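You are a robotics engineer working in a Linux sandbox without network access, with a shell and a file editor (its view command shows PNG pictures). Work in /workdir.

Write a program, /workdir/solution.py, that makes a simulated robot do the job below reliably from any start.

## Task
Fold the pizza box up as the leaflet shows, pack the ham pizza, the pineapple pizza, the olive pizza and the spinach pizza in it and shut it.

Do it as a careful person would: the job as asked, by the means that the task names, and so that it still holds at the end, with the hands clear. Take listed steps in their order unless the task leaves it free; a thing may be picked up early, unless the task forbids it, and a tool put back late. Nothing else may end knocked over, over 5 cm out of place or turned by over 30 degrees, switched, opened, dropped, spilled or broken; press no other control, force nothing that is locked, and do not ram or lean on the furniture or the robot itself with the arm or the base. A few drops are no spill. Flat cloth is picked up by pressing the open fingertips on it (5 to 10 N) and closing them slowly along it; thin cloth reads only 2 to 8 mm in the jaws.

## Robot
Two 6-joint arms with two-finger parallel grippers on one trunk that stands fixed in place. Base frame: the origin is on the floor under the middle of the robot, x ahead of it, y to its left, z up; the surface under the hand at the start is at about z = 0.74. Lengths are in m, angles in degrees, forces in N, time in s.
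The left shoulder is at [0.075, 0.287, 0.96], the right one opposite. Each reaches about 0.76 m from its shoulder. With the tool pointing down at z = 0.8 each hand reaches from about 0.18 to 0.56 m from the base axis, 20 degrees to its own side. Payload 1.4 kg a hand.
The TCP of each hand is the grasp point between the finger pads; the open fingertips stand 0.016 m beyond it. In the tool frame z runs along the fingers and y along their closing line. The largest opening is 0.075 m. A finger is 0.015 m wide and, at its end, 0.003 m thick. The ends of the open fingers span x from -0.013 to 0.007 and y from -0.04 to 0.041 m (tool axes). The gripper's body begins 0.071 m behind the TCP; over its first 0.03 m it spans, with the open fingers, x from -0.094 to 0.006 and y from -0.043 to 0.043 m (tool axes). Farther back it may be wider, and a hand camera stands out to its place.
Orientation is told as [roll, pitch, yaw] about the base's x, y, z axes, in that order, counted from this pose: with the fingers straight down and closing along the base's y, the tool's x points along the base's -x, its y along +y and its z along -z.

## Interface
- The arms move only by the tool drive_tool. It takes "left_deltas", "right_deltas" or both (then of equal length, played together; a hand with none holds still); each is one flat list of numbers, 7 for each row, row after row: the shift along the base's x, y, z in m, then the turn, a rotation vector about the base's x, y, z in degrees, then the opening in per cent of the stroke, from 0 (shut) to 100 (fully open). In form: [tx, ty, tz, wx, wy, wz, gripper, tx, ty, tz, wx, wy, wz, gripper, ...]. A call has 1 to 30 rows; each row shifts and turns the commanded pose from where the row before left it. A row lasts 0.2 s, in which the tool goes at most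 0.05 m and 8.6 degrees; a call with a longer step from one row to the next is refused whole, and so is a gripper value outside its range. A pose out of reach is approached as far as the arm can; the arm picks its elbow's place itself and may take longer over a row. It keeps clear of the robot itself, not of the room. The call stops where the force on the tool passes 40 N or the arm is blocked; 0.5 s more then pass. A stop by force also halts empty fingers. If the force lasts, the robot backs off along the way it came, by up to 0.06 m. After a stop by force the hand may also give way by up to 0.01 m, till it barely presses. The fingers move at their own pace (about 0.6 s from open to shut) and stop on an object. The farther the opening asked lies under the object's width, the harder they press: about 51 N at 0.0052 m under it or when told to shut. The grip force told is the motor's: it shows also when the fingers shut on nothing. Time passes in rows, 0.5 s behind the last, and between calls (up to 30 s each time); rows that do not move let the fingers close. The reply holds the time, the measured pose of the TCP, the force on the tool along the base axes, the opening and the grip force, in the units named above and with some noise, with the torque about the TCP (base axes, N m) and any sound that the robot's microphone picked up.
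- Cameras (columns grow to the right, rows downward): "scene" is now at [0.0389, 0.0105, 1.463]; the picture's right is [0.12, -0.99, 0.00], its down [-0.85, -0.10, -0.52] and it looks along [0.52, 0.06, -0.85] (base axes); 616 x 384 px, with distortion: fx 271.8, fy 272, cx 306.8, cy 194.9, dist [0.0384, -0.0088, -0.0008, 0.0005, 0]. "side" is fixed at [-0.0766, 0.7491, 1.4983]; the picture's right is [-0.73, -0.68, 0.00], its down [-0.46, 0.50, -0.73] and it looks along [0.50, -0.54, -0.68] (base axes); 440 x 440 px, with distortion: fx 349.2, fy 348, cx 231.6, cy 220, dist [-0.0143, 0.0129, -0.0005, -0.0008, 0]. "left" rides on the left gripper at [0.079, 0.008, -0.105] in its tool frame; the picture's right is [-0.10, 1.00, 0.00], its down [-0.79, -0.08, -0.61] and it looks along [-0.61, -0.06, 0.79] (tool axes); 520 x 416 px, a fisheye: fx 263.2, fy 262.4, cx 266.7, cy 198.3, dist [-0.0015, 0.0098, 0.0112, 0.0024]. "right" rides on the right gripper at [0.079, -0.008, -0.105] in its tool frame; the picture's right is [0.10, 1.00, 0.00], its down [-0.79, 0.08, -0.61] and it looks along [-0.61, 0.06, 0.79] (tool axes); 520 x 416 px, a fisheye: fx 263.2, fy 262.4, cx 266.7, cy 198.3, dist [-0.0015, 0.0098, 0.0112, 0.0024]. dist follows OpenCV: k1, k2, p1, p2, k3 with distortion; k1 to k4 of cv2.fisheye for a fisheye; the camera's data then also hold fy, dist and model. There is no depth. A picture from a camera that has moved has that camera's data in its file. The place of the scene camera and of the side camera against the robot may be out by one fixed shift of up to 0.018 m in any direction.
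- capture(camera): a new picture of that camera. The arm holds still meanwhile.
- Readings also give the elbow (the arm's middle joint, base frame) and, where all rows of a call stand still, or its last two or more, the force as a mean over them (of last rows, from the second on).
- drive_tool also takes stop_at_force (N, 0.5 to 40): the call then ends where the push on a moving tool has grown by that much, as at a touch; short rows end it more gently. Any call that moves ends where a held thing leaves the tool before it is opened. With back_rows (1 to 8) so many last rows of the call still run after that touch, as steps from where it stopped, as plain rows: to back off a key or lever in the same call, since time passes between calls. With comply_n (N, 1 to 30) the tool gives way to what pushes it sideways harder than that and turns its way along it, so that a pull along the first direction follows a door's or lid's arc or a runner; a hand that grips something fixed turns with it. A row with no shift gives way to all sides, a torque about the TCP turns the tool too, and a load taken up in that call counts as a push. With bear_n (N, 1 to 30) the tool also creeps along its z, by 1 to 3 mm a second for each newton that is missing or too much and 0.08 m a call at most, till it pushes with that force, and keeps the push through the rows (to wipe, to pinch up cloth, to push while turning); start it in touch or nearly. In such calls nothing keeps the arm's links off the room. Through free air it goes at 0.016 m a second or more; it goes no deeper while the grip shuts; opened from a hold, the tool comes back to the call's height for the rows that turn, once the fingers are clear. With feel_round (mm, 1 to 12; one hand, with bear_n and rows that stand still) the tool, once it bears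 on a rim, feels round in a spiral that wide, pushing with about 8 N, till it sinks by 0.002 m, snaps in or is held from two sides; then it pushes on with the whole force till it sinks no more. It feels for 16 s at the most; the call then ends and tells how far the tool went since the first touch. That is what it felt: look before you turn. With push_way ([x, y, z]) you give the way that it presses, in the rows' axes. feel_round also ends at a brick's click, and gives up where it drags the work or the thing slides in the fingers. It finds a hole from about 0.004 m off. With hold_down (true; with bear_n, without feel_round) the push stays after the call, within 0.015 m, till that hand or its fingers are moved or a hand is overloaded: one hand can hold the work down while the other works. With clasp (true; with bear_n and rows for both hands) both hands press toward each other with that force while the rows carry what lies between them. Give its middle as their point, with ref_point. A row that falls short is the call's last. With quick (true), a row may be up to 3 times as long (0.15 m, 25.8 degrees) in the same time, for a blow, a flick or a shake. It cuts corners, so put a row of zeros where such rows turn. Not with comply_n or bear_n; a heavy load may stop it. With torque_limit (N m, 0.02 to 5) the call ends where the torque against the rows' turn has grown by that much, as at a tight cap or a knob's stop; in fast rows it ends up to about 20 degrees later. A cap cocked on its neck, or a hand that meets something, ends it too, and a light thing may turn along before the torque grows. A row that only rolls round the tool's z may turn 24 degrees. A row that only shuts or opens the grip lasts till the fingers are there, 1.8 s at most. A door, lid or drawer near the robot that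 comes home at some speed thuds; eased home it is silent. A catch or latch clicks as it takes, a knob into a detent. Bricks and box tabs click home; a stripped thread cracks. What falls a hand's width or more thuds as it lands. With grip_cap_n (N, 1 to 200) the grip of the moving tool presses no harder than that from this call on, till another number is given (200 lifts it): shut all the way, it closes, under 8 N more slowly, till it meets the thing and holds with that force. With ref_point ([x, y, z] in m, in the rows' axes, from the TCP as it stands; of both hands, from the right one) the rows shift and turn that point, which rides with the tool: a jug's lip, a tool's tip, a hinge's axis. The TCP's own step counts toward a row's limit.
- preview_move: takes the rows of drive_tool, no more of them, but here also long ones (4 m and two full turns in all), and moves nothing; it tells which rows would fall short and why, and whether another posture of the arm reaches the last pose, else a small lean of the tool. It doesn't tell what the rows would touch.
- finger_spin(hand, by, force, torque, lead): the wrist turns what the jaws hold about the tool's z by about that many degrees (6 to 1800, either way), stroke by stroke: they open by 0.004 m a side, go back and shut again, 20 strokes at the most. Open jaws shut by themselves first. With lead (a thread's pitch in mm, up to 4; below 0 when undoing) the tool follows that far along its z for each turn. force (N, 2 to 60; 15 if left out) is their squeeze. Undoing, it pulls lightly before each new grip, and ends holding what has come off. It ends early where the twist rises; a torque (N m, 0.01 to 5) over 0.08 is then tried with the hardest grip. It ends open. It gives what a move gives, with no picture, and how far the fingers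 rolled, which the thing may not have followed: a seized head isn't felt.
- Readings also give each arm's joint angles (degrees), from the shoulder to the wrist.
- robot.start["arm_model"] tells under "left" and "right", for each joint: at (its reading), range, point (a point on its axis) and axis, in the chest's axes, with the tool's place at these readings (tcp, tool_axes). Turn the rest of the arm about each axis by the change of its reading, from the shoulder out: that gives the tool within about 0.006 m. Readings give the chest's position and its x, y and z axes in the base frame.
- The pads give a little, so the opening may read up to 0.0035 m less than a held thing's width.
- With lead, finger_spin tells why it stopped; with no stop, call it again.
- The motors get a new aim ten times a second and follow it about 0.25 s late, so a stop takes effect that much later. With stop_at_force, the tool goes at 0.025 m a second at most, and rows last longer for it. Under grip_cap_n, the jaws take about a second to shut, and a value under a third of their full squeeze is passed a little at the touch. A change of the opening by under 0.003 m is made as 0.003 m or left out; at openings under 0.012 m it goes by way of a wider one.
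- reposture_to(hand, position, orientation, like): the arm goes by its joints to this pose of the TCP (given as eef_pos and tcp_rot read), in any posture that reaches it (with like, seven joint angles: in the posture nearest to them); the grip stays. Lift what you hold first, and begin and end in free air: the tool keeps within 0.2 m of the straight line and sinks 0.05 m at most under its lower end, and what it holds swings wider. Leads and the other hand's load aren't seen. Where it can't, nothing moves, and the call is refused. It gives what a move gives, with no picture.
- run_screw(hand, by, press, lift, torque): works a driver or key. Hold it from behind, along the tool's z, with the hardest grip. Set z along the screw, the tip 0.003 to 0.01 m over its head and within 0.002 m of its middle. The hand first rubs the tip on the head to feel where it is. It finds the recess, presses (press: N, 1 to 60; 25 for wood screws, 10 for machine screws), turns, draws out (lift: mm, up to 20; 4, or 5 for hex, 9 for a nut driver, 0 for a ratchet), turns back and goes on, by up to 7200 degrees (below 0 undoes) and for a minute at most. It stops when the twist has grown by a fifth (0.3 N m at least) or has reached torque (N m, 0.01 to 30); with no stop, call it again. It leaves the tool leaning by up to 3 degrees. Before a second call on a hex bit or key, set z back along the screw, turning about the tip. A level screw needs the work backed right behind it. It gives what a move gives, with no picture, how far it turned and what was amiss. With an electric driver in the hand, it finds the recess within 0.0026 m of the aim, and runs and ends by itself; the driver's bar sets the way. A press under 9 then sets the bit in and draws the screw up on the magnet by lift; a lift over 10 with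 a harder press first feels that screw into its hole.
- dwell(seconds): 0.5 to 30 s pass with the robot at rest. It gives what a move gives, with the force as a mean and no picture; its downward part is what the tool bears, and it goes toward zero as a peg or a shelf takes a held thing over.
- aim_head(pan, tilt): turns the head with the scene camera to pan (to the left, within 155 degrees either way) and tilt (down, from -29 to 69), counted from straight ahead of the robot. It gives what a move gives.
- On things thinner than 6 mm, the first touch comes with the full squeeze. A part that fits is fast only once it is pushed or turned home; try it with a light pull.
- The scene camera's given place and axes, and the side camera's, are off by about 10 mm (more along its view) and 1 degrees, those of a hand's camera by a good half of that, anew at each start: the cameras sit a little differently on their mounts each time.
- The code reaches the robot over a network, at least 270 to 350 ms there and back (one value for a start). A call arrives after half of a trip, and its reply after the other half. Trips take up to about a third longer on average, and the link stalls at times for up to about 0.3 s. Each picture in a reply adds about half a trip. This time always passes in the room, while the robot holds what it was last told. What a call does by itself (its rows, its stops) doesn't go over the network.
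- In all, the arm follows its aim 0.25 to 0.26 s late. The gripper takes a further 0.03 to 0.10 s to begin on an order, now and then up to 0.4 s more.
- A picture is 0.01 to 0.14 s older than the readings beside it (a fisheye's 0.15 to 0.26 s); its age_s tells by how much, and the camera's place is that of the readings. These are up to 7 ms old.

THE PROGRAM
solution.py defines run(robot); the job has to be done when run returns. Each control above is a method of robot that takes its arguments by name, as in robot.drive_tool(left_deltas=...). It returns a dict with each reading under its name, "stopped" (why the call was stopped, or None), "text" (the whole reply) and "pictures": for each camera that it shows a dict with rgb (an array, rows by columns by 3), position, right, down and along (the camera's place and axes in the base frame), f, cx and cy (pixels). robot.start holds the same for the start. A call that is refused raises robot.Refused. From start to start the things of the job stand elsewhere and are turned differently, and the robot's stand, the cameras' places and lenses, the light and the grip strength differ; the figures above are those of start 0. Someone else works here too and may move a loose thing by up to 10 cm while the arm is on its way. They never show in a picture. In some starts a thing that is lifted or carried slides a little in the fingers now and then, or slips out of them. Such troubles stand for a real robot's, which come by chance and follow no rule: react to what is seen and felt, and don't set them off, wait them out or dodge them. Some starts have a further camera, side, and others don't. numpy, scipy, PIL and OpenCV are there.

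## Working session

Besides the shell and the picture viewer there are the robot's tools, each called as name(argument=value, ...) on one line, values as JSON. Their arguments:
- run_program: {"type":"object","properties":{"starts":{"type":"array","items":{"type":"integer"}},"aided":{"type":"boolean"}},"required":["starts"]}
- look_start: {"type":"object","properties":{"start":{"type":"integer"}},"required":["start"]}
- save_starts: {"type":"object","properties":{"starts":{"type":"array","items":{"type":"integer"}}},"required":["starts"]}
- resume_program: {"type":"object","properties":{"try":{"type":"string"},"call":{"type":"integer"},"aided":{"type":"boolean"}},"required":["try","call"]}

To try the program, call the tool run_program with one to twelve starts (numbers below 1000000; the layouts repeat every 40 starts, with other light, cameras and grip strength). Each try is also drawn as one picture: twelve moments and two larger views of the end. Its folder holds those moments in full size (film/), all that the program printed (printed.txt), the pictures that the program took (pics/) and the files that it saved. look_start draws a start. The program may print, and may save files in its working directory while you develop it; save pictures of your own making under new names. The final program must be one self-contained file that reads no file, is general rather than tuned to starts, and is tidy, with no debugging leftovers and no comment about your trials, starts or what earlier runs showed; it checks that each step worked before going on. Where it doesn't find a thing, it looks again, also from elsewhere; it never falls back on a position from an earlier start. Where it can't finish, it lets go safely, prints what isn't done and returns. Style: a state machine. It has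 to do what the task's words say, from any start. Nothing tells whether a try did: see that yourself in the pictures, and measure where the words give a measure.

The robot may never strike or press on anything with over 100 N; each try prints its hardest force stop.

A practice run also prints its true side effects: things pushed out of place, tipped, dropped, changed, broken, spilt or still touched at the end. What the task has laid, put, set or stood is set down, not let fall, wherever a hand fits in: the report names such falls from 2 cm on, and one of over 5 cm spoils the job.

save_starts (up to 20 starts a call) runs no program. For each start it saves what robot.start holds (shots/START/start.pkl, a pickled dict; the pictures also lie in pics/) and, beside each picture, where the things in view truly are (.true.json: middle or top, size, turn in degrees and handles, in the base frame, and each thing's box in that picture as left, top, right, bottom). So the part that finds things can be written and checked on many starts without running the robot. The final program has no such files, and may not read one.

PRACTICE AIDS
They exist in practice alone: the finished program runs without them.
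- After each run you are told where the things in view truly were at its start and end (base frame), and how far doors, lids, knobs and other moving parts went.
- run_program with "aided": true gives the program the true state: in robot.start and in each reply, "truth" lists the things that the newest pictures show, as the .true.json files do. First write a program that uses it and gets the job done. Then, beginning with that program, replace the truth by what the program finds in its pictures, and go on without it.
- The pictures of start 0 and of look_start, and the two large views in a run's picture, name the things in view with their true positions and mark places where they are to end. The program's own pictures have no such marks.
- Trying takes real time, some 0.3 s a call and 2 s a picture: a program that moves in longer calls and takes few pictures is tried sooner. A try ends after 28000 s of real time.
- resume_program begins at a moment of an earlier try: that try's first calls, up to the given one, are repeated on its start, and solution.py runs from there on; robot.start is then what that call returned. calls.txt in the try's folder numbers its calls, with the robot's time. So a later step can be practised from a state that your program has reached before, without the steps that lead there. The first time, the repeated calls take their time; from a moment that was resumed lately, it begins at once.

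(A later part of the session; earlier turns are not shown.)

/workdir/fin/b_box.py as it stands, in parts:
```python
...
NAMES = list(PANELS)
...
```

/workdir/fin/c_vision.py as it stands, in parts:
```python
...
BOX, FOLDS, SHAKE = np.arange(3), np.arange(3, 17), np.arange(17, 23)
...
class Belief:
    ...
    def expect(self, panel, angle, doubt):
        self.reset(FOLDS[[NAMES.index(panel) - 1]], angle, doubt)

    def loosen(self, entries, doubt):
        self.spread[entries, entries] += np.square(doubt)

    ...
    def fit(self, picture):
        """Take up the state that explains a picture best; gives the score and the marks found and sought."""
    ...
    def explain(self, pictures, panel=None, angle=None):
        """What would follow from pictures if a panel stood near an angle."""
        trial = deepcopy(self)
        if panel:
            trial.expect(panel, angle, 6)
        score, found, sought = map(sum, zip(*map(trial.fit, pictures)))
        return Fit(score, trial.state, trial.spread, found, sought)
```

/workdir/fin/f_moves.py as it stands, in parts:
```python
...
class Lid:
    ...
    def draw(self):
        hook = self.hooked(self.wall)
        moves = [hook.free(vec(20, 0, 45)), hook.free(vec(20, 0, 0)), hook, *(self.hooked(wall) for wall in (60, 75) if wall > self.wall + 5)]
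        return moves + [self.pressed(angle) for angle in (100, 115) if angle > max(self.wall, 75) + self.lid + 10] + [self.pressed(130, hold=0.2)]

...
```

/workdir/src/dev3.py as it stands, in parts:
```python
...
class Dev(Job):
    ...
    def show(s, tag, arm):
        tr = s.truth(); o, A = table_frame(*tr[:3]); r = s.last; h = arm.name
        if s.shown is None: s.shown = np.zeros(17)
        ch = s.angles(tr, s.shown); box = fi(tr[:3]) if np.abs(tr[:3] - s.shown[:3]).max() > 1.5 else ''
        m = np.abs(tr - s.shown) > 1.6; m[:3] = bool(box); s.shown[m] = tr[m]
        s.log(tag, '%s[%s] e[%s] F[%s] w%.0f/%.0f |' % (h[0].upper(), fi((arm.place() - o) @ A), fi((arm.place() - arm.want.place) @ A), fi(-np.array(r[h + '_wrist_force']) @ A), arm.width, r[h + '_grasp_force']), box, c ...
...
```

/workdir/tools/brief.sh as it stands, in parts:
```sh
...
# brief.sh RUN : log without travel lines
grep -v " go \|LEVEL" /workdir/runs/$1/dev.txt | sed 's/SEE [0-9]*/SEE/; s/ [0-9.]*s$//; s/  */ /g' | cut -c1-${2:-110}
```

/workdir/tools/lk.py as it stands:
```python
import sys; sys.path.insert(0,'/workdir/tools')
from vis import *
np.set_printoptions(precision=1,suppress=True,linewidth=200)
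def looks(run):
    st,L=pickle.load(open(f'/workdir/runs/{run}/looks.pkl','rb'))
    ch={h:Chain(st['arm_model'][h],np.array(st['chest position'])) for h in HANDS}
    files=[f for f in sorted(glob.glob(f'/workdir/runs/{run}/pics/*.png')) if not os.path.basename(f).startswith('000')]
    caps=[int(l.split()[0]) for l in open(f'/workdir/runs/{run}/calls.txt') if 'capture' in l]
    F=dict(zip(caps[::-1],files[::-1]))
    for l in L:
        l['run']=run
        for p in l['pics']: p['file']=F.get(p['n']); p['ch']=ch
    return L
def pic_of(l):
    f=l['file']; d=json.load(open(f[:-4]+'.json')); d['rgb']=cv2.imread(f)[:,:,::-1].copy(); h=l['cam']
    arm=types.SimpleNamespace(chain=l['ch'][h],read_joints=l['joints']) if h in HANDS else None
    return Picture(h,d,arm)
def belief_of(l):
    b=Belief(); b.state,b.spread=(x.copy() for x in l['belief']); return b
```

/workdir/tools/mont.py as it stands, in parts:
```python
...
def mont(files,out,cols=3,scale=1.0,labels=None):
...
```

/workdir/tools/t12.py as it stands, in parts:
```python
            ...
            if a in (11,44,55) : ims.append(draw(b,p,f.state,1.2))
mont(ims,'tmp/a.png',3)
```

```bash
cd /workdir && show(){ sed -n "/^$2 /,/^$3 /p" runs/070_start$1/dev.txt | grep -v " go \|LEVEL" | sed 's/SEE [0-9]*/SEE/; s/ [0-9.]*s$//; s/  */ /g' | cut -c1-105; }; for s in 7 18 33 2; do echo "--- $s"; sed -n '1,/SECOND_HAND/p' runs/070_start$s/dev.txt | grep "SEE.*side\|ARRANGE\|CARRY\|!!\|s=1[0-9][0-9]" | sed 's/SEE [0-9]*/SEE/; s/ [0-9.]*s$//; s/  */ /g; s/ side//; s/err \[.*\]//' | cut -c1-100; done
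```

```text
--- 7
24 ARRANGE Flap left 0 room 21
30 SEE left left sh 0.90 1.00 a=-1  
43 SEE left left sh 0.92 1.00 a=9  ls-4
55 SEE left left sh 0.88 0.95 a=29  
63 do L[-8 84 3] e[1 8 0] F[3 -7 -20] w3/20 | ls=134
70 SEE left left sh 0.88 1.00 a=80  
76 do L[-9 53 3] e[-1 -2 0] F[3 -7 -23] w39/0 | ls=114
78 do L[-8 64 13] e[-1 9 10] F[2 -5 -24] w3/27 | ls=146 lfe=-24 lbe=-24
85 SEE left left sh 0.86 0.99 a=87  lfe+9 lbe+10
86 ARRANGE Flap right 2 room 49
92 SEE left right sh 0.91 0.88 a=2  lfe+9 lbe+10
105 SEE left right sh 0.92 0.91 a=15  lfe+9 lbe+10
117 SEE left right sh 0.94 1.00 a=33  lfe+10 lbe+10
123 do L[18 -63 2] e[1 -1 -1] F[4 6 -25] w33/0 | rs=111
125 do L[18 -75 11] e[1 -12 8] F[1 4 -22] w3/20 | rs=138 rfe=-5 rbe=-5
132 SEE left right sh 0.92 0.95 a=78  lfe+10 lbe+10
138 do L[20 -52 2] e[3 -3 -1] F[4 9 -23] w39/0 | rs=116
140 do L[20 -51 1] e[3 -2 -2] F[0 5 -22] w11/21 | rs=162 rfe=-79 rbe=-79
147 SEE left right sh 0.88 0.95 a=95  lfe+10 rfe+46 lbe+10 rbe+44
--- 18
24 ARRANGE Flap left 3 room 18
30 SEE left left sh 0.95 1.00 a=-1  
43 SEE left left sh 0.94 1.00 a=12  
55 SEE left left sh 0.93 0.96 a=30  
61 do L[-27 69 3] e[-4 3 0] F[1 -6 -26] w33/0 | ls=103
63 do L[-27 75 7] e[-3 9 4] F[3 -7 -24] w3/20 | ls=136 lfe=-3 lbe=-3
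70 SEE left left sh 0.93 0.95 a=78  
76 do L[-28 48 3] e[-3 -2 0] F[2 -8 -26] w37/0 | ls=118
78 do L[-28 47 2] e[-4 -3 -1] F[2 -5 -22] w11/22 | ls=162 lfe=-79 lbe=-79
85 SEE left left sh 0.91 0.93 a=95  lfe+44 lbe+44
86 ARRANGE Flap right 0 room 17
92 SEE left right sh 0.90 0.96 a=2  lfe+45 lbe+44
105 SEE left right sh 0.89 1.00 a=15  lfe+45 lbe+44
117 SEE left right sh 0.95 1.00 a=30  lfe+45 lbe+44
125 do L[-6 -82 1] e[-2 -8 -2] F[-1 7 -21] w3/19 | 401 97 -4 rs=135
132 SEE left right sh 0.94 0.97 a=79  lfe+44 lbe+44
133 ARRANGE Flap right 1 room 14
139 do L[-9 -50 -2] e[-5 3 -5] F[-1 4 -24] w39/0 | rs=116
141 do L[-7 -63 9] e[-3 -10 6] F[0 6 -22] w3/29 | rs=147 rfe=-25 rbe=-26
148 SEE left right sh 0.87 1.00 a=85  lfe+45 rfe+10 lbe+44 rbe+9
--- 33
24 ARRANGE Flap left 0 room 41
30 SEE left left sh 0.94 1.00 a=0  
36 !! stopped in row 9 (left hand): the force on the tool passed its limit at 40 N (the readings are
42 ARRANGE Flap left 0 room 41
48 SEE left left sh 0.93 1.00 a=11  
60 SEE left left sh 0.91 0.97 a=30  
66 do L[2 70 3] e[-2 2 0] F[3 -6 -26] w32/0 | ls=106
68 do L[2 78 8] e[-2 10 5] F[1 -5 -23] w3/20 | ls=137 lfe=-4 lbe=-4
75 SEE left left sh 0.89 1.00 a=79  
81 do L[1 50 3] e[-1 0 0] F[3 -7 -26] w38/0 | ls=117
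83 do L[2 62 13] e[-1 11 10] F[2 -5 -24] w3/27 | ls=148 lfe=-28 lbe=-28
90 SEE left left sh 0.89 1.00 a=87  lfe+11 lbe+12
91 ARRANGE Flap right 1 room 12
97 SEE left right sh 0.90 1.00 a=0  lfe+11 lbe+11
110 SEE left right sh 0.92 0.97 a=13  lfe+11 lbe+11
122 SEE left right sh 0.93 0.99 a=30  lfe+11 lbe+11
137 SEE left right sh 0.66 0.52 a=48  lfe+11 lbe+11
143 do L[1 -61 2] e[-6 -1 -1] F[0 5 -25] w35/0 | rs=111
145 do L[3 -72 10] e[-4 -11 7] F[-1 7 -22] w3/20 | rs=141 rfe=-11 rbe=-11
152 SEE left right sh 0.90 0.97 a=81  lfe+11 lbe+11
158 do L[0 -47 2] e[-6 4 -1] F[-1 4 -25] w38/0 | rs=122
160 do L[4 -62 13] e[-1 -10 10] F[0 6 -20] w3/26 | rs=148 rfe=-28 rbe=-28
167 SEE left right sh 0.85 0.69 a=75  rs-13 lfe+10 rfe+11 lbe+11 rbe+10
173 do L[1 -48 2] e[-5 3 -1] F[-1 5 -26] w39/0 | rs=120
175 do L[5 -60 12] e[-1 -8 9] F[-2 6 -22] w4/26 | rs=150 rfe=-36 rbe=-36
182 SEE left right sh 0.83 0.68 a=72  rs-16 lfe+11 rfe+16 lbe+11 rbe+16
188 do L[2 -50 2] e[-5 2 -1] F[-1 6 -25] w39/0 | rs=118
190 do L[7 -61 12] e[0 -9 9] F[-2 6 -19] w4/26 | rs=150 rfe=-35 rbe=-35
197 SEE left right sh 0.86 0.69 a=73  rs-16 lfe+10 rfe+16 lbe+11 rbe+16
203 do L[-1 -48 2] e[-7 3 -1] F[0 4 -26] w38/0 | rs=120
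205 do L[3 -48 2] e[-3 3 -1] F[0 1 -24] w12/22 | rs=162 rfe=-79 rbe=-79
212 SEE left right sh 0.85 0.96 a=95  lfe+10 rfe+44 lbe+10 rbe+44
--- 2
24 ARRANGE Flap left 1 room 14
30 SEE left left sh 0.92 1.00 a=-1  
43 SEE left left sh 0.95 1.00 a=15  
55 SEE left left sh 0.91 0.93 a=35  
61 do L[-28 66 2] e[-2 3 -1] F[2 -10 -23] w33/0 | ls=108
63 do L[-27 74 10] e[-1 12 7] F[0 -4 -22] w3/22 | ls=137 lfe=-4 lbe=-4
70 SEE left left sh 0.93 1.00 a=82  
76 do L[-25 49 2] e[2 -2 -1] F[3 -9 -22] w37/0 | ls=120
78 do L[-24 63 14] e[3 13 11] F[1 -6 -21] w3/28 | ls=145 lfe=-22 lbe=-22
85 SEE left left sh 0.92 0.91 a=87  lfe+8 lbe+9
86 ARRANGE Flap right 0 room 8
92 SEE left right sh 0.88 0.96 a=1  lfe+8 lbe+9
105 SEE left right sh 0.93 1.00 a=13  lfe+8 lbe+9 lw+3
117 SEE left right sh 0.94 1.00 a=27  rs-4 lfe+8 lbe+9
132 SEE left right sh 0.57 0.57 a=63  rs+17 lfe+8 lbe+9
136 !! stopped in row 3 (left hand): the force on the tool passed its limit at 40 N (the readings ar
142 ARRANGE Flap left 0 room 25
148 SEE left left sh 0.86 0.95 a=84  rs+13 lfe+8 lbe+9
154 do L[-29 53 -1] e[-1 2 -4] F[4 -10 -23] w38/0 | ls=115
155 !! stopped in row 2 (left hand): the force on the tool passed its limit at 40 N (the readings ar
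```

```bash
cd /workdir && cat > tools/show.sh <<'EOF'
#!/bin/bash
# show.sh RUN FROM TO [go]
awk -v a=$2 -v b=$3 '$1>=a && $1<=b' /workdir/runs/$1/dev.txt | if [ -z "$4" ]; then grep -v " go "; else cat; fi | sed 's/SEE [0-9]*/SEE/; s/ [0-9.]*s$//; s/  */ /g; s/(the readings.*//; s/the force on the tool passed its limit at//' | cut -c1-120
EOF
chmod +x tools/show.sh; tools/show.sh 070_start33 32 37; tools/show.sh 070_start33 124 137;  echo; tools/show.sh 070_start2 119 137; tools/show.sh 070_start2 150 156
```

```text
32 do L[1 78 20] e[-2 0 -2] F[0 2 -2] w75/0 | 
33 do L[2 78 9] e[-2 0 1] F[-1 0 -2] w75/0 | 
34 do L[4 101 3] e[0 0 4] F[1 0 -5] w75/0 | 
35 do L[4 99 3] e[0 -1 1] F[-3 -2 -17] w75/0 | 
35 LEVEL 2.4 0.88
36 !! stopped in row 9 (left hand):  40 N 
36 SETBACK
37 do L[16 82 103] e[11 -3 -2] F[0 -1 2] w74/0 | ls=14
124 do L[5 -73 51] e[0 -1 5] F[0 1 -2] w73/0 | 
125 do L[1 -72 9] e[-3 0 1] F[1 0 -2] w73/0 | 
126 do L[2 -70 4] e[-2 -3 1] F[-2 6 -16] w73/0 | 
127 do L[-2 -79 3] e[-5 0 0] F[-1 7 -15] w47/3 | 352 219 1 rs=59
128 do L[-3 -88 1] e[-7 0 -2] F[0 7 -25] w38/11 | 352 228 0 rs=69
130 do L[-2 -88 4] e[-7 0 1] F[2 4 -27] w32/17 | rs=85
131 do L[15 -95 84] e[12 -6 4] F[-1 -1 4] w73/0 | rs=49
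137 SEE left right side sh 0.66 0.52 a=48 err [14.8 -4.3 0.7] lfe+11 lbe+11

119 do L[-24 -76 45] e[0 0 2] F[0 1 -3] w73/0 | 
120 do L[-25 -76 8] e[-1 0 0] F[0 0 -2] w73/0 | 
121 do L[-26 -74 0] e[-2 -4 -3] F[-2 7 -16] w73/0 | 
122 do L[-31 -79 -1] e[-5 1 -4] F[1 7 -18] w49/5 | 354 94 4 rs=56
123 do L[-32 -90 -1] e[-5 1 -4] F[0 10 -18] w38/10 | 356 105 3 rs=66
125 do L[-35 -90 -1] e[-8 1 -4] F[1 3 -27] w33/16 | rs=81
126 do L[-24 -98 78] e[4 -7 -2] F[-1 0 3] w74/0 | rs=46
132 SEE left right side sh 0.57 0.57 a=63 err [-14.3 -35.9 0.2] rs+17 lfe+8 lbe+9
134 do L[-27 -93 65] e[-1 -1 1] F[-1 1 -2] w74/0 | 
135 do L[-28 -91 11] e[-2 1 3] F[-1 2 -2] w74/0 | 
136 !! stopped in row 3 (left hand):  40 N 
136 SETBACK
137 do L[-20 -136 93] e[9 -9 2] F[1 0 2] w74/0 | 
150 do L[-35 53 67] e[-8 -2 -2] F[-1 -1 -3] w74/0 | 
151 do L[-32 58 7] e[-6 4 -1] F[-1 1 -2] w74/0 | 
152 do L[-30 56 0] e[-3 6 -3] F[3 -3 -14] w74/0 | 358 104 3 
153 do L[-29 53 -1] e[-2 3 -4] F[3 -7 -22] w54/0 | 
154 do L[-29 53 -1] e[-1 2 -4] F[4 -10 -23] w38/0 | ls=115
155 !! stopped in row 2 (left hand):  40 N 
155 SETBACK
156 do L[-22 49 90] e[8 -6 -7] F[-1 -1 2] w48/0 | 361 89 4 ls=86
```

```bash
cd /workdir && for s in 0 26; do echo "--- $s"; sed -n '/== SIDES/,/== EARS/p' runs/070_start$s/dev.txt | grep "SEE.*ear\|ARRANGE\|CARRY\|!!\|e=1[0-9][0-9]" | sed 's/SEE [0-9]*/SEE/; s/ [0-9.]*s$//; s/  */ /g; s/err \[.*\]//; s/ right right/ right/; s/ left left/ left/' | cut -c1-100; done; echo "--- 18";  tools/show.sh 070_start18 206 212; tools/show.sh 070_start18 290 342 | grep "SEE\|e=1[0-9][0-9]\|ARR"; echo "--- 7";  tools/show.sh 070_start7 212 219
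```

```text
--- 0
159 CARRY [320. 220. -30.] [35. 94. 28.]
170 ARRANGE Ear right back ear 0 room 18
184 ARRANGE Ear right back ear 0 room 16
190 SEE right back ear sh 0.92 0.90 a=-7  lfe+8 rfe+7 lbe+8
196 do R[87 -52 17] e[-3 -1 1] F[-1 8 -2] w0/38 | rs=88 rbe=117
203 SEE right back ear sh 0.85 1.00 a=62  ls-4 lfe+8 rfe+7 lbe+8
207 do R[64 -73 30] e[2 -4 -4] F[-1 -8 1] w21/0 | rs=88 rbe=157
214 SEE right back ear sh 0.87 0.97 a=94  ls-5 lfe+8 rfe+7 lbe+7
216 CARRY [340. 220. -20.] [35. 94. 28.]
228 ARRANGE Ear left back ear 0 room 24
234 SEE left back ear sh 0.94 0.79 a=-12  lfe+8 rfe+7
247 SEE left back ear sh 0.84 0.76 a=48  lfe+8 rfe+7
251 do L[58 83 32] e[0 3 -2] F[-6 -1 2] w17/1 | ls=94 lbe=162
258 SEE left back ear sh 0.91 0.93 a=98  lfe+8 rfe+7
260 CARRY [440. 140. 0.] [35. 94. 28.]
272 ARRANGE Ear right front ear 0 room 19
279 SEE right front ear sh 0.81 0.96 a=-6  lfe+6
285 do R[-72 -47 25] e[12 5 9] F[6 6 -3] w0/40 | rfe=116
292 SEE right front ear sh 0.85 0.70 a=75  lfe+5 rfe+13 lw+3
296 do R[-86 -62 33] e[-23 0 -1] F[13 7 -2] w30/0 | rs=92 rfe=105
303 SEE right front ear sh 0.84 0.72 a=66  lfe+5 lw+3
307 do R[-60 -65 35] e[-1 0 1] F[7 5 -1] w28/0 | rs=92 rfe=145
314 SEE right front ear sh 0.82 1.00 a=84  lfe+5 lw+3
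316 ARRANGE Ear left front ear 0 room 19
323 SEE left front ear sh 0.86 0.94 a=-9  lw+4
329 do L[-73 62 20] e[10 3 4] F[7 -2 -4] w0/39 | ls=85 lfe=108
336 SEE left front ear sh 0.86 0.97 a=56  ls+4 lw+4
340 do L[-56 74 35] e[8 4 1] F[8 -1 -1] w25/1 | ls=92 lfe=149
347 SEE left front ear sh 0.86 0.83 a=88  lw+5
--- 26
148 CARRY [320. 220. -30.] [35. 94. 28.]
159 ARRANGE Ear right back ear 0 room 19
173 CARRY [320. 220. -30.] [35. 94. 28.]
185 ARRANGE Ear right back ear 0 room 10
193 SEE right back ear sh 0.94 0.96 a=-9  lfe+9 rfe+8 lbe+6
199 do R[80 -47 17] e[-2 -1 1] F[-2 7 -2] w0/44 | rbe=120
206 SEE right back ear sh 0.84 0.95 a=65  lfe+9 rfe+8 lbe+6 rw+3
210 do R[54 -71 29] e[-2 -5 -5] F[0 -3 2] w20/1 | rbe=162
217 SEE right back ear sh 0.87 0.90 a=77  ls-4 lfe+9 rfe+8 lbe+6 rw+3
221 do R[56 -72 27] e[0 -5 -7] F[-1 -8 2] w18/1 | rs=88 rbe=163
228 SEE right back ear sh 0.87 0.96 a=79  ls-6 lfe+9 rfe+8 lbe+5 rw+3
233 do R[53 -74 28] e[-2 -6 -6] F[-2 -8 2] w16/1 | rs=86 rbe=166
234 do R[62 -37 51] e[-43 6 -31] F[5 -3 13] w52/56 | 326 211 -31 rs=82 rbe=115
240 SEE right back ear sh 0.85 0.86 a=96  ls-5 lfe+9 rfe+9 lbe+4 rw+3
242 ARRANGE Ear left back ear 0 room 13
249 SEE left back ear sh 0.92 0.86 a=-6  lfe+9 rfe+9
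262 SEE left back ear sh 0.91 0.98 a=48  lfe+9 rfe+9
266 do L[45 85 33] e[-1 1 -1] F[-6 -2 1] w19/1 | ls=90 lbe=158
267 do L[51 58 56] e[-44 -14 -26] F[5 1 12] w48/54 | 331 214 -31 ls=77 lbe=122 bw=2
273 SEE left back ear sh 0.85 0.72 a=93  ls+6 lfe+9 rfe+9
275 CARRY [440. 120. 0.] [35. 94. 28.]
287 ARRANGE Ear right front ear 0 room 24
294 SEE right front ear sh 0.90 0.91 a=-9  lfe+8
300 do R[-74 -40 25] e[12 5 9] F[7 5 -3] w0/42 | rs=87 rfe=112
307 SEE right front ear sh 0.89 1.00 a=61  lfe+8
311 do R[-86 -54 35] e[-22 1 1] F[11 5 -3] w30/1 | rs=92 rfe=102
318 SEE right front ear sh 0.83 0.59 a=83  lfe+8 rfe+23
320 ARRANGE Ear left front ear 0 room 14
327 SEE left front ear sh 0.94 1.00 a=-10  rfe+25 iw-3
333 do L[-81 70 22] e[10 3 6] F[8 -2 -4] w0/41 | ls=85 lfe=109
340 SEE left front ear sh 0.92 0.87 a=62  lfe+4 rfe+25 iw-3
344 do L[-73 78 36] e[0 -1 2] F[7 -2 -2] w28/1 | ls=92 lfe=141
351 SEE left front ear sh 0.91 0.90 a=83  rfe+25 iw-4
--- 18
207 do R[139 -87 30] e[0 -1 0] F[-1 0 -3] w24/0 | 
209 do R[58 -84 29] e[-4 -6 -5] F[-4 -5 3] w19/1 | rbe=161
210 do R[72 -53 49] e[-39 9 -33] F[4 -3 17] w52/55 | 316 116 -19 rs=81 rbe=115
211 !! stopped in row 2 (left hand):  40 N 
211 SETBACK
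212 do L[15 55 87] e[9 1 -3] F[-1 0 2] w0/0 | rbe=97
291 do R[-81 -56 23] e[8 4 7] F[5 5 -2] w0/45 | rs=83 rfe=103
298 SEE right right front ear sh 0.86 0.95 a=56 err [-0.5 -8.5 -1.5] ls+5 lfe+42 lbe+168
309 SEE right right front ear sh 0.89 0.93 a=56 err [-0.9 -9. -1.6] ls+5 lfe+42 lbe+166
320 SEE right right front ear sh 0.89 1.00 a=57 err [-0.9 -9.6 -1.4] ls+5 lfe+42 lbe+168
324 do R[-89 -77 34] e[-23 0 0] F[10 5 -2] w25/1 | rs=92 rfe=108
331 SEE right right front ear sh 0.87 0.95 a=66 err [-0. -9.8 -2. ] ls+5 lfe+42 lbe+167
335 do R[-89 -80 34] e[-25 1 0] F[10 5 -2] w23/0 | 476 21 -14 rs=92 rfe=111
342 SEE right right front ear sh 0.87 1.00 a=67 err [ -0.1 -10.7 -1.6] ls+5 lfe+42 lbe+167
--- 7
215 SEE right right back ear sh 0.82 0.63 a=51 err [-0.9 -1.8 0.9] rs+3 lfe+9 rfe+46 lbe+10 rbe+6 fw+3
217 do R[138 -82 33] e[1 0 3] F[-1 -1 -3] w24/0 | 
218 !! right hand out of reach, approached as far as the arm can: row 10 (row 10: the arm would meet the robot's body
218 SETBACK
219 do L[16 69 72] e[13 12 -18] F[0 1 1] w0/45 | rs=85 rbe=160
```

```bash
cd /workdir
cat > tools/t13.py <<'EOF'
from lk import *
ims=[];lab=[]
for run,n in eval(sys.argv[1]):
    l=[x for x in looks(run) if x['n']==n][0]; P=[pic_of(p) for p in l['pics']]; k=NAMES.index(l['panel']); tr=l['truth'][2+k]; print(run,n,l['panel'],tr)
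    b=belief_of(l); b.loosen(FOLDS,np.where(np.abs(b.state[FOLDS])>8,1.5,0.3)); b.loosen(BOX,(4,4,1.3))
    print(' '.join('%d:%d/%.0f/%.1f/%.1f'%(a,f.state[2+k],f.score,f.found[k],f.sought[k]) for a in l['angles']+[tr] for f in [b.explain(P,l['panel'],a)]))
    b.expect(l['panel'],tr,0.5)
    for p in P:
        b.fit(p); ims.append(draw(b,p,b.state,1.15)[:400]); lab.append('%s %d'%(run,n))
mont(ims,'tmp/a.png',int(sys.argv[2]),labels=lab)
EOF
python3 tools/t13.py "[('070_start26',318),('069_start4',342),('070_start33',167)]" 3
```

```text
070_start26 318 right front ear 60.5
48:54/52/6.9/10.9 60:61/60/10.5/10.5 72:63/57/9.3/10.3 84:85/59/6.0/9.8 96:93/61/6.9/9.9 108:110/53/4.0/11.5 60:61/60/10.5/10.5
069_start4 342 left front ear 87.0
48:43/53/5.4/11.1 60:56/53/4.9/10.7 72:76/56/6.3/10.5 84:84/56/8.9/10.1 96:91/53/9.0/11.0 108:111/54/6.9/11.9 87:87/58/8.7/9.6
070_start33 167 right side 88.2
2:-3/77/11.1/23.7 13:17/76/11.1/23.0 24:29/71/12.2/23.0 35:32/76/12.2/23.0 46:49/75/11.2/23.0 57:60/81/12.8/22.0 68:75/86/15.2/22.0 79:86/84/20.0/21.7 90:87/83/19.0/20.2 88:85/83/21.5/22.2
```

View /workdir/tmp/a.png

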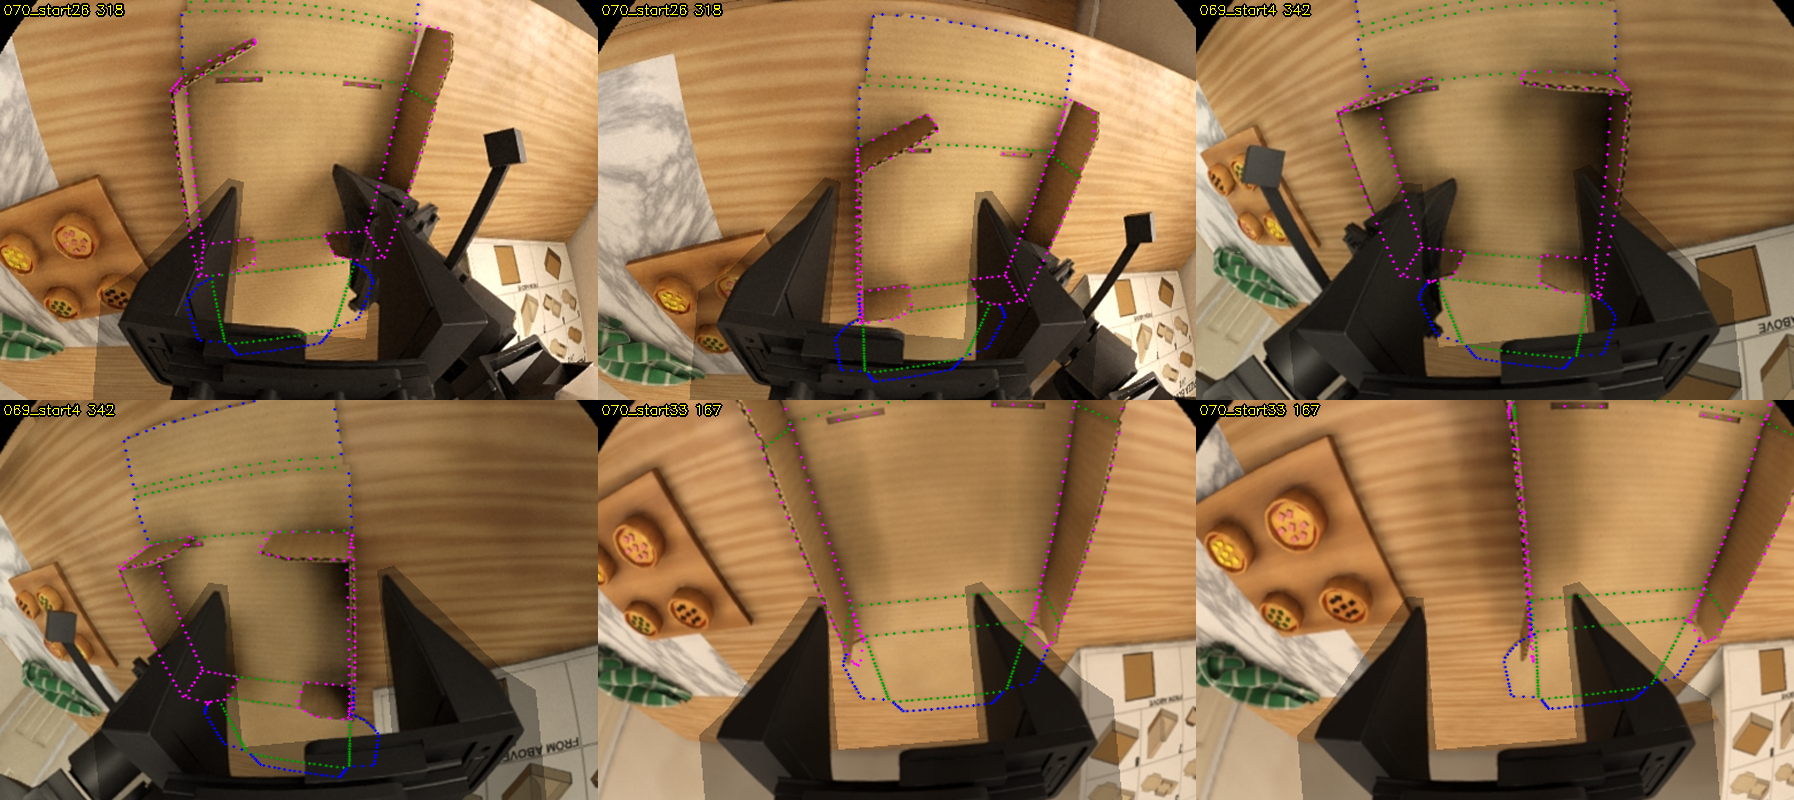

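```bash
cd /workdir && wc -l fin/* && cat fin/h_job.py
```

```text
  127 fin/a_base.py
  102 fin/b_box.py
  259 fin/c_vision.py
   95 fin/d_scene.py
  183 fin/e_motion.py
  284 fin/f_moves.py
  175 fin/g_worker.py
  314 fin/h_job.py
 1539 total


# ---------------------------------------------------------------- the job

SLOT_PLACES = [(36, 36), (-32, 36), (36, -36), (-32, -36)]
ATTEMPTS = 4


class State(Enum):
    SURVEY = 'finding the blank, the pizzas and the leaflet'
    SIDES = 'raising the side walls'
    SECOND_HAND = 'sighting the right hand in'
    EARS = 'folding the ears in'
    INNER_WALL = 'creasing the inner wall'
    FRONT_WALL = 'raising the front wall and locking the inner wall over the ears'
    LID_EDGES = 'folding up the wings and the flap of the lid'
    BACK_WALL = 'raising the back wall'
    PACK = 'packing the pizzas'
    SHUT = 'shutting the lid'
    DONE = 'done'


def slots(u, v):
    return [Slot(u, v, twist, slant) for slant in (-24, -10) for twist in (35, 55)]


class Job(Worker):
    """The state machine: each state does its step, checks it and names the next state."""

    def __init__(self, robot):
        super().__init__(robot)
        self.state, self.setbacks = State.SURVEY, Counter()
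        self.board, self.packed = None, []

    def run(self):
        while self.state is not State.DONE:
            if self.setbacks[self.state] >= ATTEMPTS:
                states = list(State)
                print('Not done:', '; '.join(state.value for state in states[states.index(self.state):-1]) + '.')
                return
            self.step()
        print('The box is folded, packed and shut.')

    def step(self):
        try:
            if self.setbacks[self.state] and self.state is not State.SURVEY:
                self.find_things()
            self.state = getattr(self, self.state.name.lower())()
        except (Setback, self.robot.Refused) as setback:
            print(f'Setback in {self.state.value}: {setback}')
            self.setbacks[self.state] += 1
            self.free_hands()

    def free_hands(self):
        """Let go, rise and park; a hand that is stopped on the way tries again from where it is."""
        for arm, _ in product(self.arms.values(), range(3)):
            arm.relax()
            try:
                if arm.want.place[2] < TABLE + 150:
                    gap = min(arm.width + 20, OPEN) if arm.width > 1.5 else 0
                    self.do(arm, [arm.want.but(gap=gap, hold=0.4), arm.want.free(90 * unit(arm.want.turn[:, 2] + UP), gap=gap)], IN_ROOM)
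                self.park(arm)
            except (Setback, self.robot.Refused):
                continue

    def find_things(self):
        """Find the box, the board and the leaflet with the head, turned another way if need be."""
        for pan, tilt in ((18, 58), (5, 52), (30, 64)):
            self.robot.aim_head(pan=pan, tilt=tilt)
            self.robot.dwell(seconds=0.5)
            picture = self.picture()
            placing, score = find_box(picture, self.belief)
            if score > 0.25:
                self.belief.reset(BOX, placing, (12, 12, 3))
                self.belief.loosen(MOUNT['scene'], (1, 1, 1, 0.2, 0.2, 0.2))
                self.study([picture])
                if self.place_things(picture):
                    return picture
        raise Setback('the box, the board and the leaflet are not all in sight')

    def place_things(self, picture):
        self.belief.place(picture)
        (board, board_score), (leaflet, leaflet_score) = find_board(picture), find_leaflet(picture)
        if board_score > 0.45:
            self.board = table_frame(*board)
            self.things['board'] = block(self.board, (-BOARD / 2, -BOARD / 2, -99), (BOARD / 2, BOARD / 2, BOARD_TOP))
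            self.things['pizzas'] = block(self.board, (-74, -74, -99), (74, 74, BOARD_TOP + PIZZA_TOP))
        if leaflet_score > 0.7:
            origin, axes = table_frame(*leaflet)
            normals, offsets = self.things['leaflet'] = block((origin, axes), (0, 0, -99), LEAFLET)
            normals[3] = axes @ unit(vec(-1, 0, LEAFLET_SLOPE))
            offsets[3] = normals[3] @ origin
        return len(self.things) == 3

    def survey(self):
        self.belief.reset(np.arange(len(DOUBT)), 0, DOUBT)
        self.things = {}
        for arm in self.arms.values():
            self.park(arm)
        picture = self.find_things()
        self.calibrate(self.left)
        self.place_things(picture)
        return State.SIDES

    def fold(self, flaps, later=()):
        """Stroke a panel over until it stays at its angle."""
        flap, goal = self.arrange(flaps, later), flaps[0].goal
        self.look(self.left, flap.views(), flap.panel, range(0, 100, 12) if self.setbacks[self.state] else [self.belief[flap.panel]])
        for _ in range(8):
            angle = self.belief[flap.panel]
            if angle >= goal:
                return
            if self.room(flap.needs())[0] < 0:
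                flap = self.arrange(flaps, later)
            self.perform(self.left, flap.approach(angle))
            self.do(self.left, flap.lift(self.level(flap)) if angle < FLAT else flap.push(angle))
            self.look(self.left, flap.views(), flap.panel, np.arange(2, min(2 * angle + 60, 100), 11))
            goal -= 2 * (angle > flap.goal - 12)
        raise Setback(f'the {flap.panel} does not stay up')

    def level(self, flap):
        """Land astride a flat panel and find the roll at which both fingertips bear."""
        arm, roll = self.left, 2.4
        self.do(arm, [flap.levelled(roll).free(-3 * UP, speed=60)])
        for step in (0.7, 0.7, 0.7, 0.5, 0.4, 0.3):
            self.do(arm, [flap.levelled(roll)])
            share = 0.5 - arm.moment @ self.belief.frame()[1] @ np.cross(UP, flap.out) / (flap.force * arm.width)
            if 0.3 < share < 0.9:
                break
            roll += step * np.sign(0.5 - share)
        return roll

    def sides(self):
        back_ears = [[Ear(side, BACK)] for side in (LEFT, RIGHT)]
        self.fold(side_walls(LEFT))
        self.fold(side_walls(RIGHT), back_ears)
        return State.SECOND_HAND

    def second_hand(self):
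        self.arrange([Ear(RIGHT, BACK)], [[Ear(LEFT, BACK)]])
        self.park(self.left)
        self.calibrate(self.right)
        return State.EARS

    def ears(self):
        ears = [Ear(RIGHT, BACK), Ear(LEFT, BACK), Ear(RIGHT, FRONT), Ear(LEFT, FRONT)]
        steps = [[ear] for ear in ears] + [inner_walls(), [FrontWall()]]
        for k, ear in enumerate(ears):
            if self.belief[ear.panel] < ear.goal - 4:
                self.arrange([ear], steps[k + 1:k + 3])
                self.fold_ear(ear)
        return State.INNER_WALL

    def fold_ear(self, ear):
        arm, helper = self.arms[ear.hand], self.arms[ear.helper]
        self.park(helper)
        self.look(arm, ear.views(), ear.panel, range(-18, 100, 12) if self.setbacks[self.state] else (-12, 0))
        self.perform(helper, ear.holder())
        for pinches in range(4):
            if self.belief[ear.panel] < 38:
                self.perform(arm, ear.sweep())
                self.look(arm, ear.views(), ear.panel, range(0, 80, 12))
            if self.belief[ear.panel] >= ear.goal - 2 * pinches:
                self.let_go(helper)
                return
            if self.belief[ear.panel] >= 38:
                self.perform(arm, ear.pinch(4 * pinches))
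                self.look(arm, ear.views(), ear.panel, range(48, 110, 12))
        raise Setback(f'the {ear.panel} does not stay in')

    def inner_wall(self):
        self.park(self.right)
        self.fold(inner_walls(), [[FrontWall()]])
        return State.FRONT_WALL

    def front_wall(self):
        front, arm, helper = self.arrange([FrontWall()]), self.left, self.right
        self.look(arm, [front.view()])
        self.perform(helper, front.holder())
        anchor = helper.place()

        def follow():
            """The held floor goes where the holding fingers go."""
            origin, axes = self.belief.frame()
            return origin + (helper.place() - anchor) * (1, 1, 0), axes

        if self.belief['front wall'] < 14:
            self.perform(arm, front.lift())
            self.belief.expect('front wall', 20, 5)
        angle = self.belief['front wall']
        entry = front.raised(angle, 0).moved(vec(-22, 0, 0), hold=0.2)
        if angle > 20:
            self.travel(arm, entry.free(70 * UP))
        self.do(arm, [entry])
        for pose in [front.raised(each) for each in (20, 35, 50, 65, 75, 84) if each > angle - 8] + front.roll():
            self.do(arm, [pose], follow())
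            arm.correct(1.2)
        self.do(arm, [arm.want.but(grip=True, cap=40, hold=0.8)], IN_ROOM)
        if arm.width > 20:
            raise Setback('the inner wall has not rolled over')
        arm.trim[:] = 0
        self.do(arm, front.slide(), follow())
        frame, self.clicks = follow(), 0
        self.let_go(helper)
        self.park(helper)
        self.do(arm, front.lock(31), frame)
        self.do(arm, [arm.want.free(0, gap=12), arm.want.free(0, gap=OPEN, hold=0.4), arm.want.free(95 * UP, gap=OPEN)], IN_ROOM)
        for panel, angle in (('front wall', 89), ('wall top', 88), ('inner wall', 91)):
            self.belief.expect(panel, angle, 1)
        self.look(arm, [front.view()], moved=10)
        if not self.clicks:
            raise Setback('the tabs have not clicked into their slots')
        return State.LID_EDGES

    def lid_edges(self):
        steps = [wings(LEFT), wings(RIGHT), lid_flaps()]
        for k, flaps in enumerate(steps):
            self.fold(flaps, steps[k + 1:])
        return State.BACK_WALL

    def back_wall(self):
        back = self.arrange([BackWall()], [slots(*SLOT_PLACES[0]), slots(*SLOT_PLACES[-1])])
        self.look(self.left, [back.view()], 'back wall', range(0, 50, 10) if self.setbacks[self.state] else [0])
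        if self.belief['back wall'] < 15:
            self.perform(self.right, back.holder())
            self.perform(self.left, back.bend())
            self.let_go(self.right)
            self.park(self.right)
            self.belief.expect('lid', 1, 3)
            self.look(self.left, [back.view()], 'back wall', range(0, 60, 8), moved=8)
        if self.belief['back wall'] < 15:
            raise Setback('the back wall has not risen')
        return State.PACK

    def spot_pizzas(self, picture, middle, reach, base):
        return [place for place, score in find_pizzas(picture, middle[:2] - reach, middle[:2] + reach, base) if score > 0.47]

    def take_pizza(self, slant):
        """Pick the pizza that lies nearest to the box."""
        arm = self.right
        origin, axes = self.board
        for shift in (vec(0, 0, 150), vec(-60, 0, 130), vec(60, 40, 130), vec(0, -70, 130)):
            view = Pose(origin + shift + (25, 15, 0), yaw(35) @ pitch(-10), OPEN)
            found = self.spot_pizzas(self.picture(arm, view, IN_ROOM), origin, 190, BOARD_TOP)
            if found:
                break
        else:
            raise Setback('no pizza is in sight')
        place = min(found, key=lambda place: np.linalg.norm(place - self.belief.state[BOX[:2]]))
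        for _ in range(3):
            grips = [holding_pizza(vec(*place, BOARD_TOP), twist, slant) for twist in (35, 10, 60, -15, 85)]
            solids = [self.things['leaflet'], *self.box_solids()]
            grip = max(grips, key=lambda grip: min(arm.room_for([grip.but(gap=OPEN), grip.free(70 * UP)], table_frames(np.zeros((1, 3))), solids)[0], PLENTY))
            found = self.spot_pizzas(self.picture(arm, grip.free(65 * UP, gap=OPEN), ON_TABLE), place, 130, BOARD_TOP)
            if not found:
                raise Setback('the pizza is gone')
            old, place = place, min(found, key=lambda each: np.linalg.norm(each - place))
            if np.linalg.norm(place - old) < 20:
                break
        grip = holding_pizza(vec(*place, BOARD_TOP), 0, 0).but(turn=grip.turn)
        self.do(arm, [grip.free(28 * UP, gap=OPEN, hold=0.4)], ON_TABLE)
        arm.correct(1.5)
        self.do(arm, [grip.free(0, gap=OPEN, speed=50, hold=0.2), grip.but(hold=1.6), grip.moved(60 * UP, speed=100)], ON_TABLE)
        if not 30 < arm.width < 58:
            raise Setback('the pizza is not in the jaws')

    def pack(self):
        arm = self.right
        while len(self.packed) < 4:
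            free = [place for place in SLOT_PLACES if all(np.linalg.norm(place - each) > 35 for each in self.packed)]
            slot = self.arrange(slots(*free[0]), [slots(*free[-1])])
            down, view = slot.pose(), slot.pose().free(100 * UP, gap=OPEN)
            self.park(self.left)
            if not self.packed:
                self.look(arm, [view])
            self.take_pizza(slot.slant)
            self.travel(arm, down.moved(68 * UP, speed=120))
            self.do(arm, [down.moved(50 * UP, hold=0.4)])
            arm.correct(1.5)
            self.do(arm, [down.moved(-3 * UP, speed=60, hold=0.4), down.free(0, gap=62, hold=0.6), down.free(70 * UP, gap=62), view.but(hold=0.2)])
            picture = self.picture(arm)
            self.study([picture])
            origin, axes = self.belief.frame()
            for place in self.spot_pizzas(picture, origin, 110, CARD):
                place = (place - origin[:2]) @ axes[:2, :2]
                if np.abs(place).max() < 75 and all(np.linalg.norm(place - each) > 40 for each in self.packed):
                    self.packed.append(place)
                    break
            else:
                raise Setback('the pizza does not lie in the box')
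        return State.SHUT

    def shut(self):
        arm = self.left
        self.park(self.right)
        for _ in range(3):
            rest = self.belief['back wall'], self.belief['lid']
            lid = self.arrange([Lid(slant, *rest) for slant in (-12, -25)])
            self.look(arm, [lid.view()])
            lid = Lid(lid.slant, self.belief['back wall'], self.belief['lid'])
            self.perform(arm, lid.draw())
            self.belief.expect('back wall', 90, 1)
            self.study([self.picture(arm)], 'lid', (34, 42, 50), moved=15)
            self.do(arm, lid.tuck())
            self.do(arm, [arm.want.free(0), arm.want.free(110 * UP)], IN_ROOM)
            self.look(arm, [Pose(vec(20, 0, 170), ACROSS, OPEN)], 'lid', range(10, 95, 10), moved=10)
            if self.belief['back wall'] + self.belief['lid'] > 172:
                self.park(arm)
                return State.DONE
        raise Setback('the lid does not stay shut')


def run(robot):
    Job(robot).run()
```

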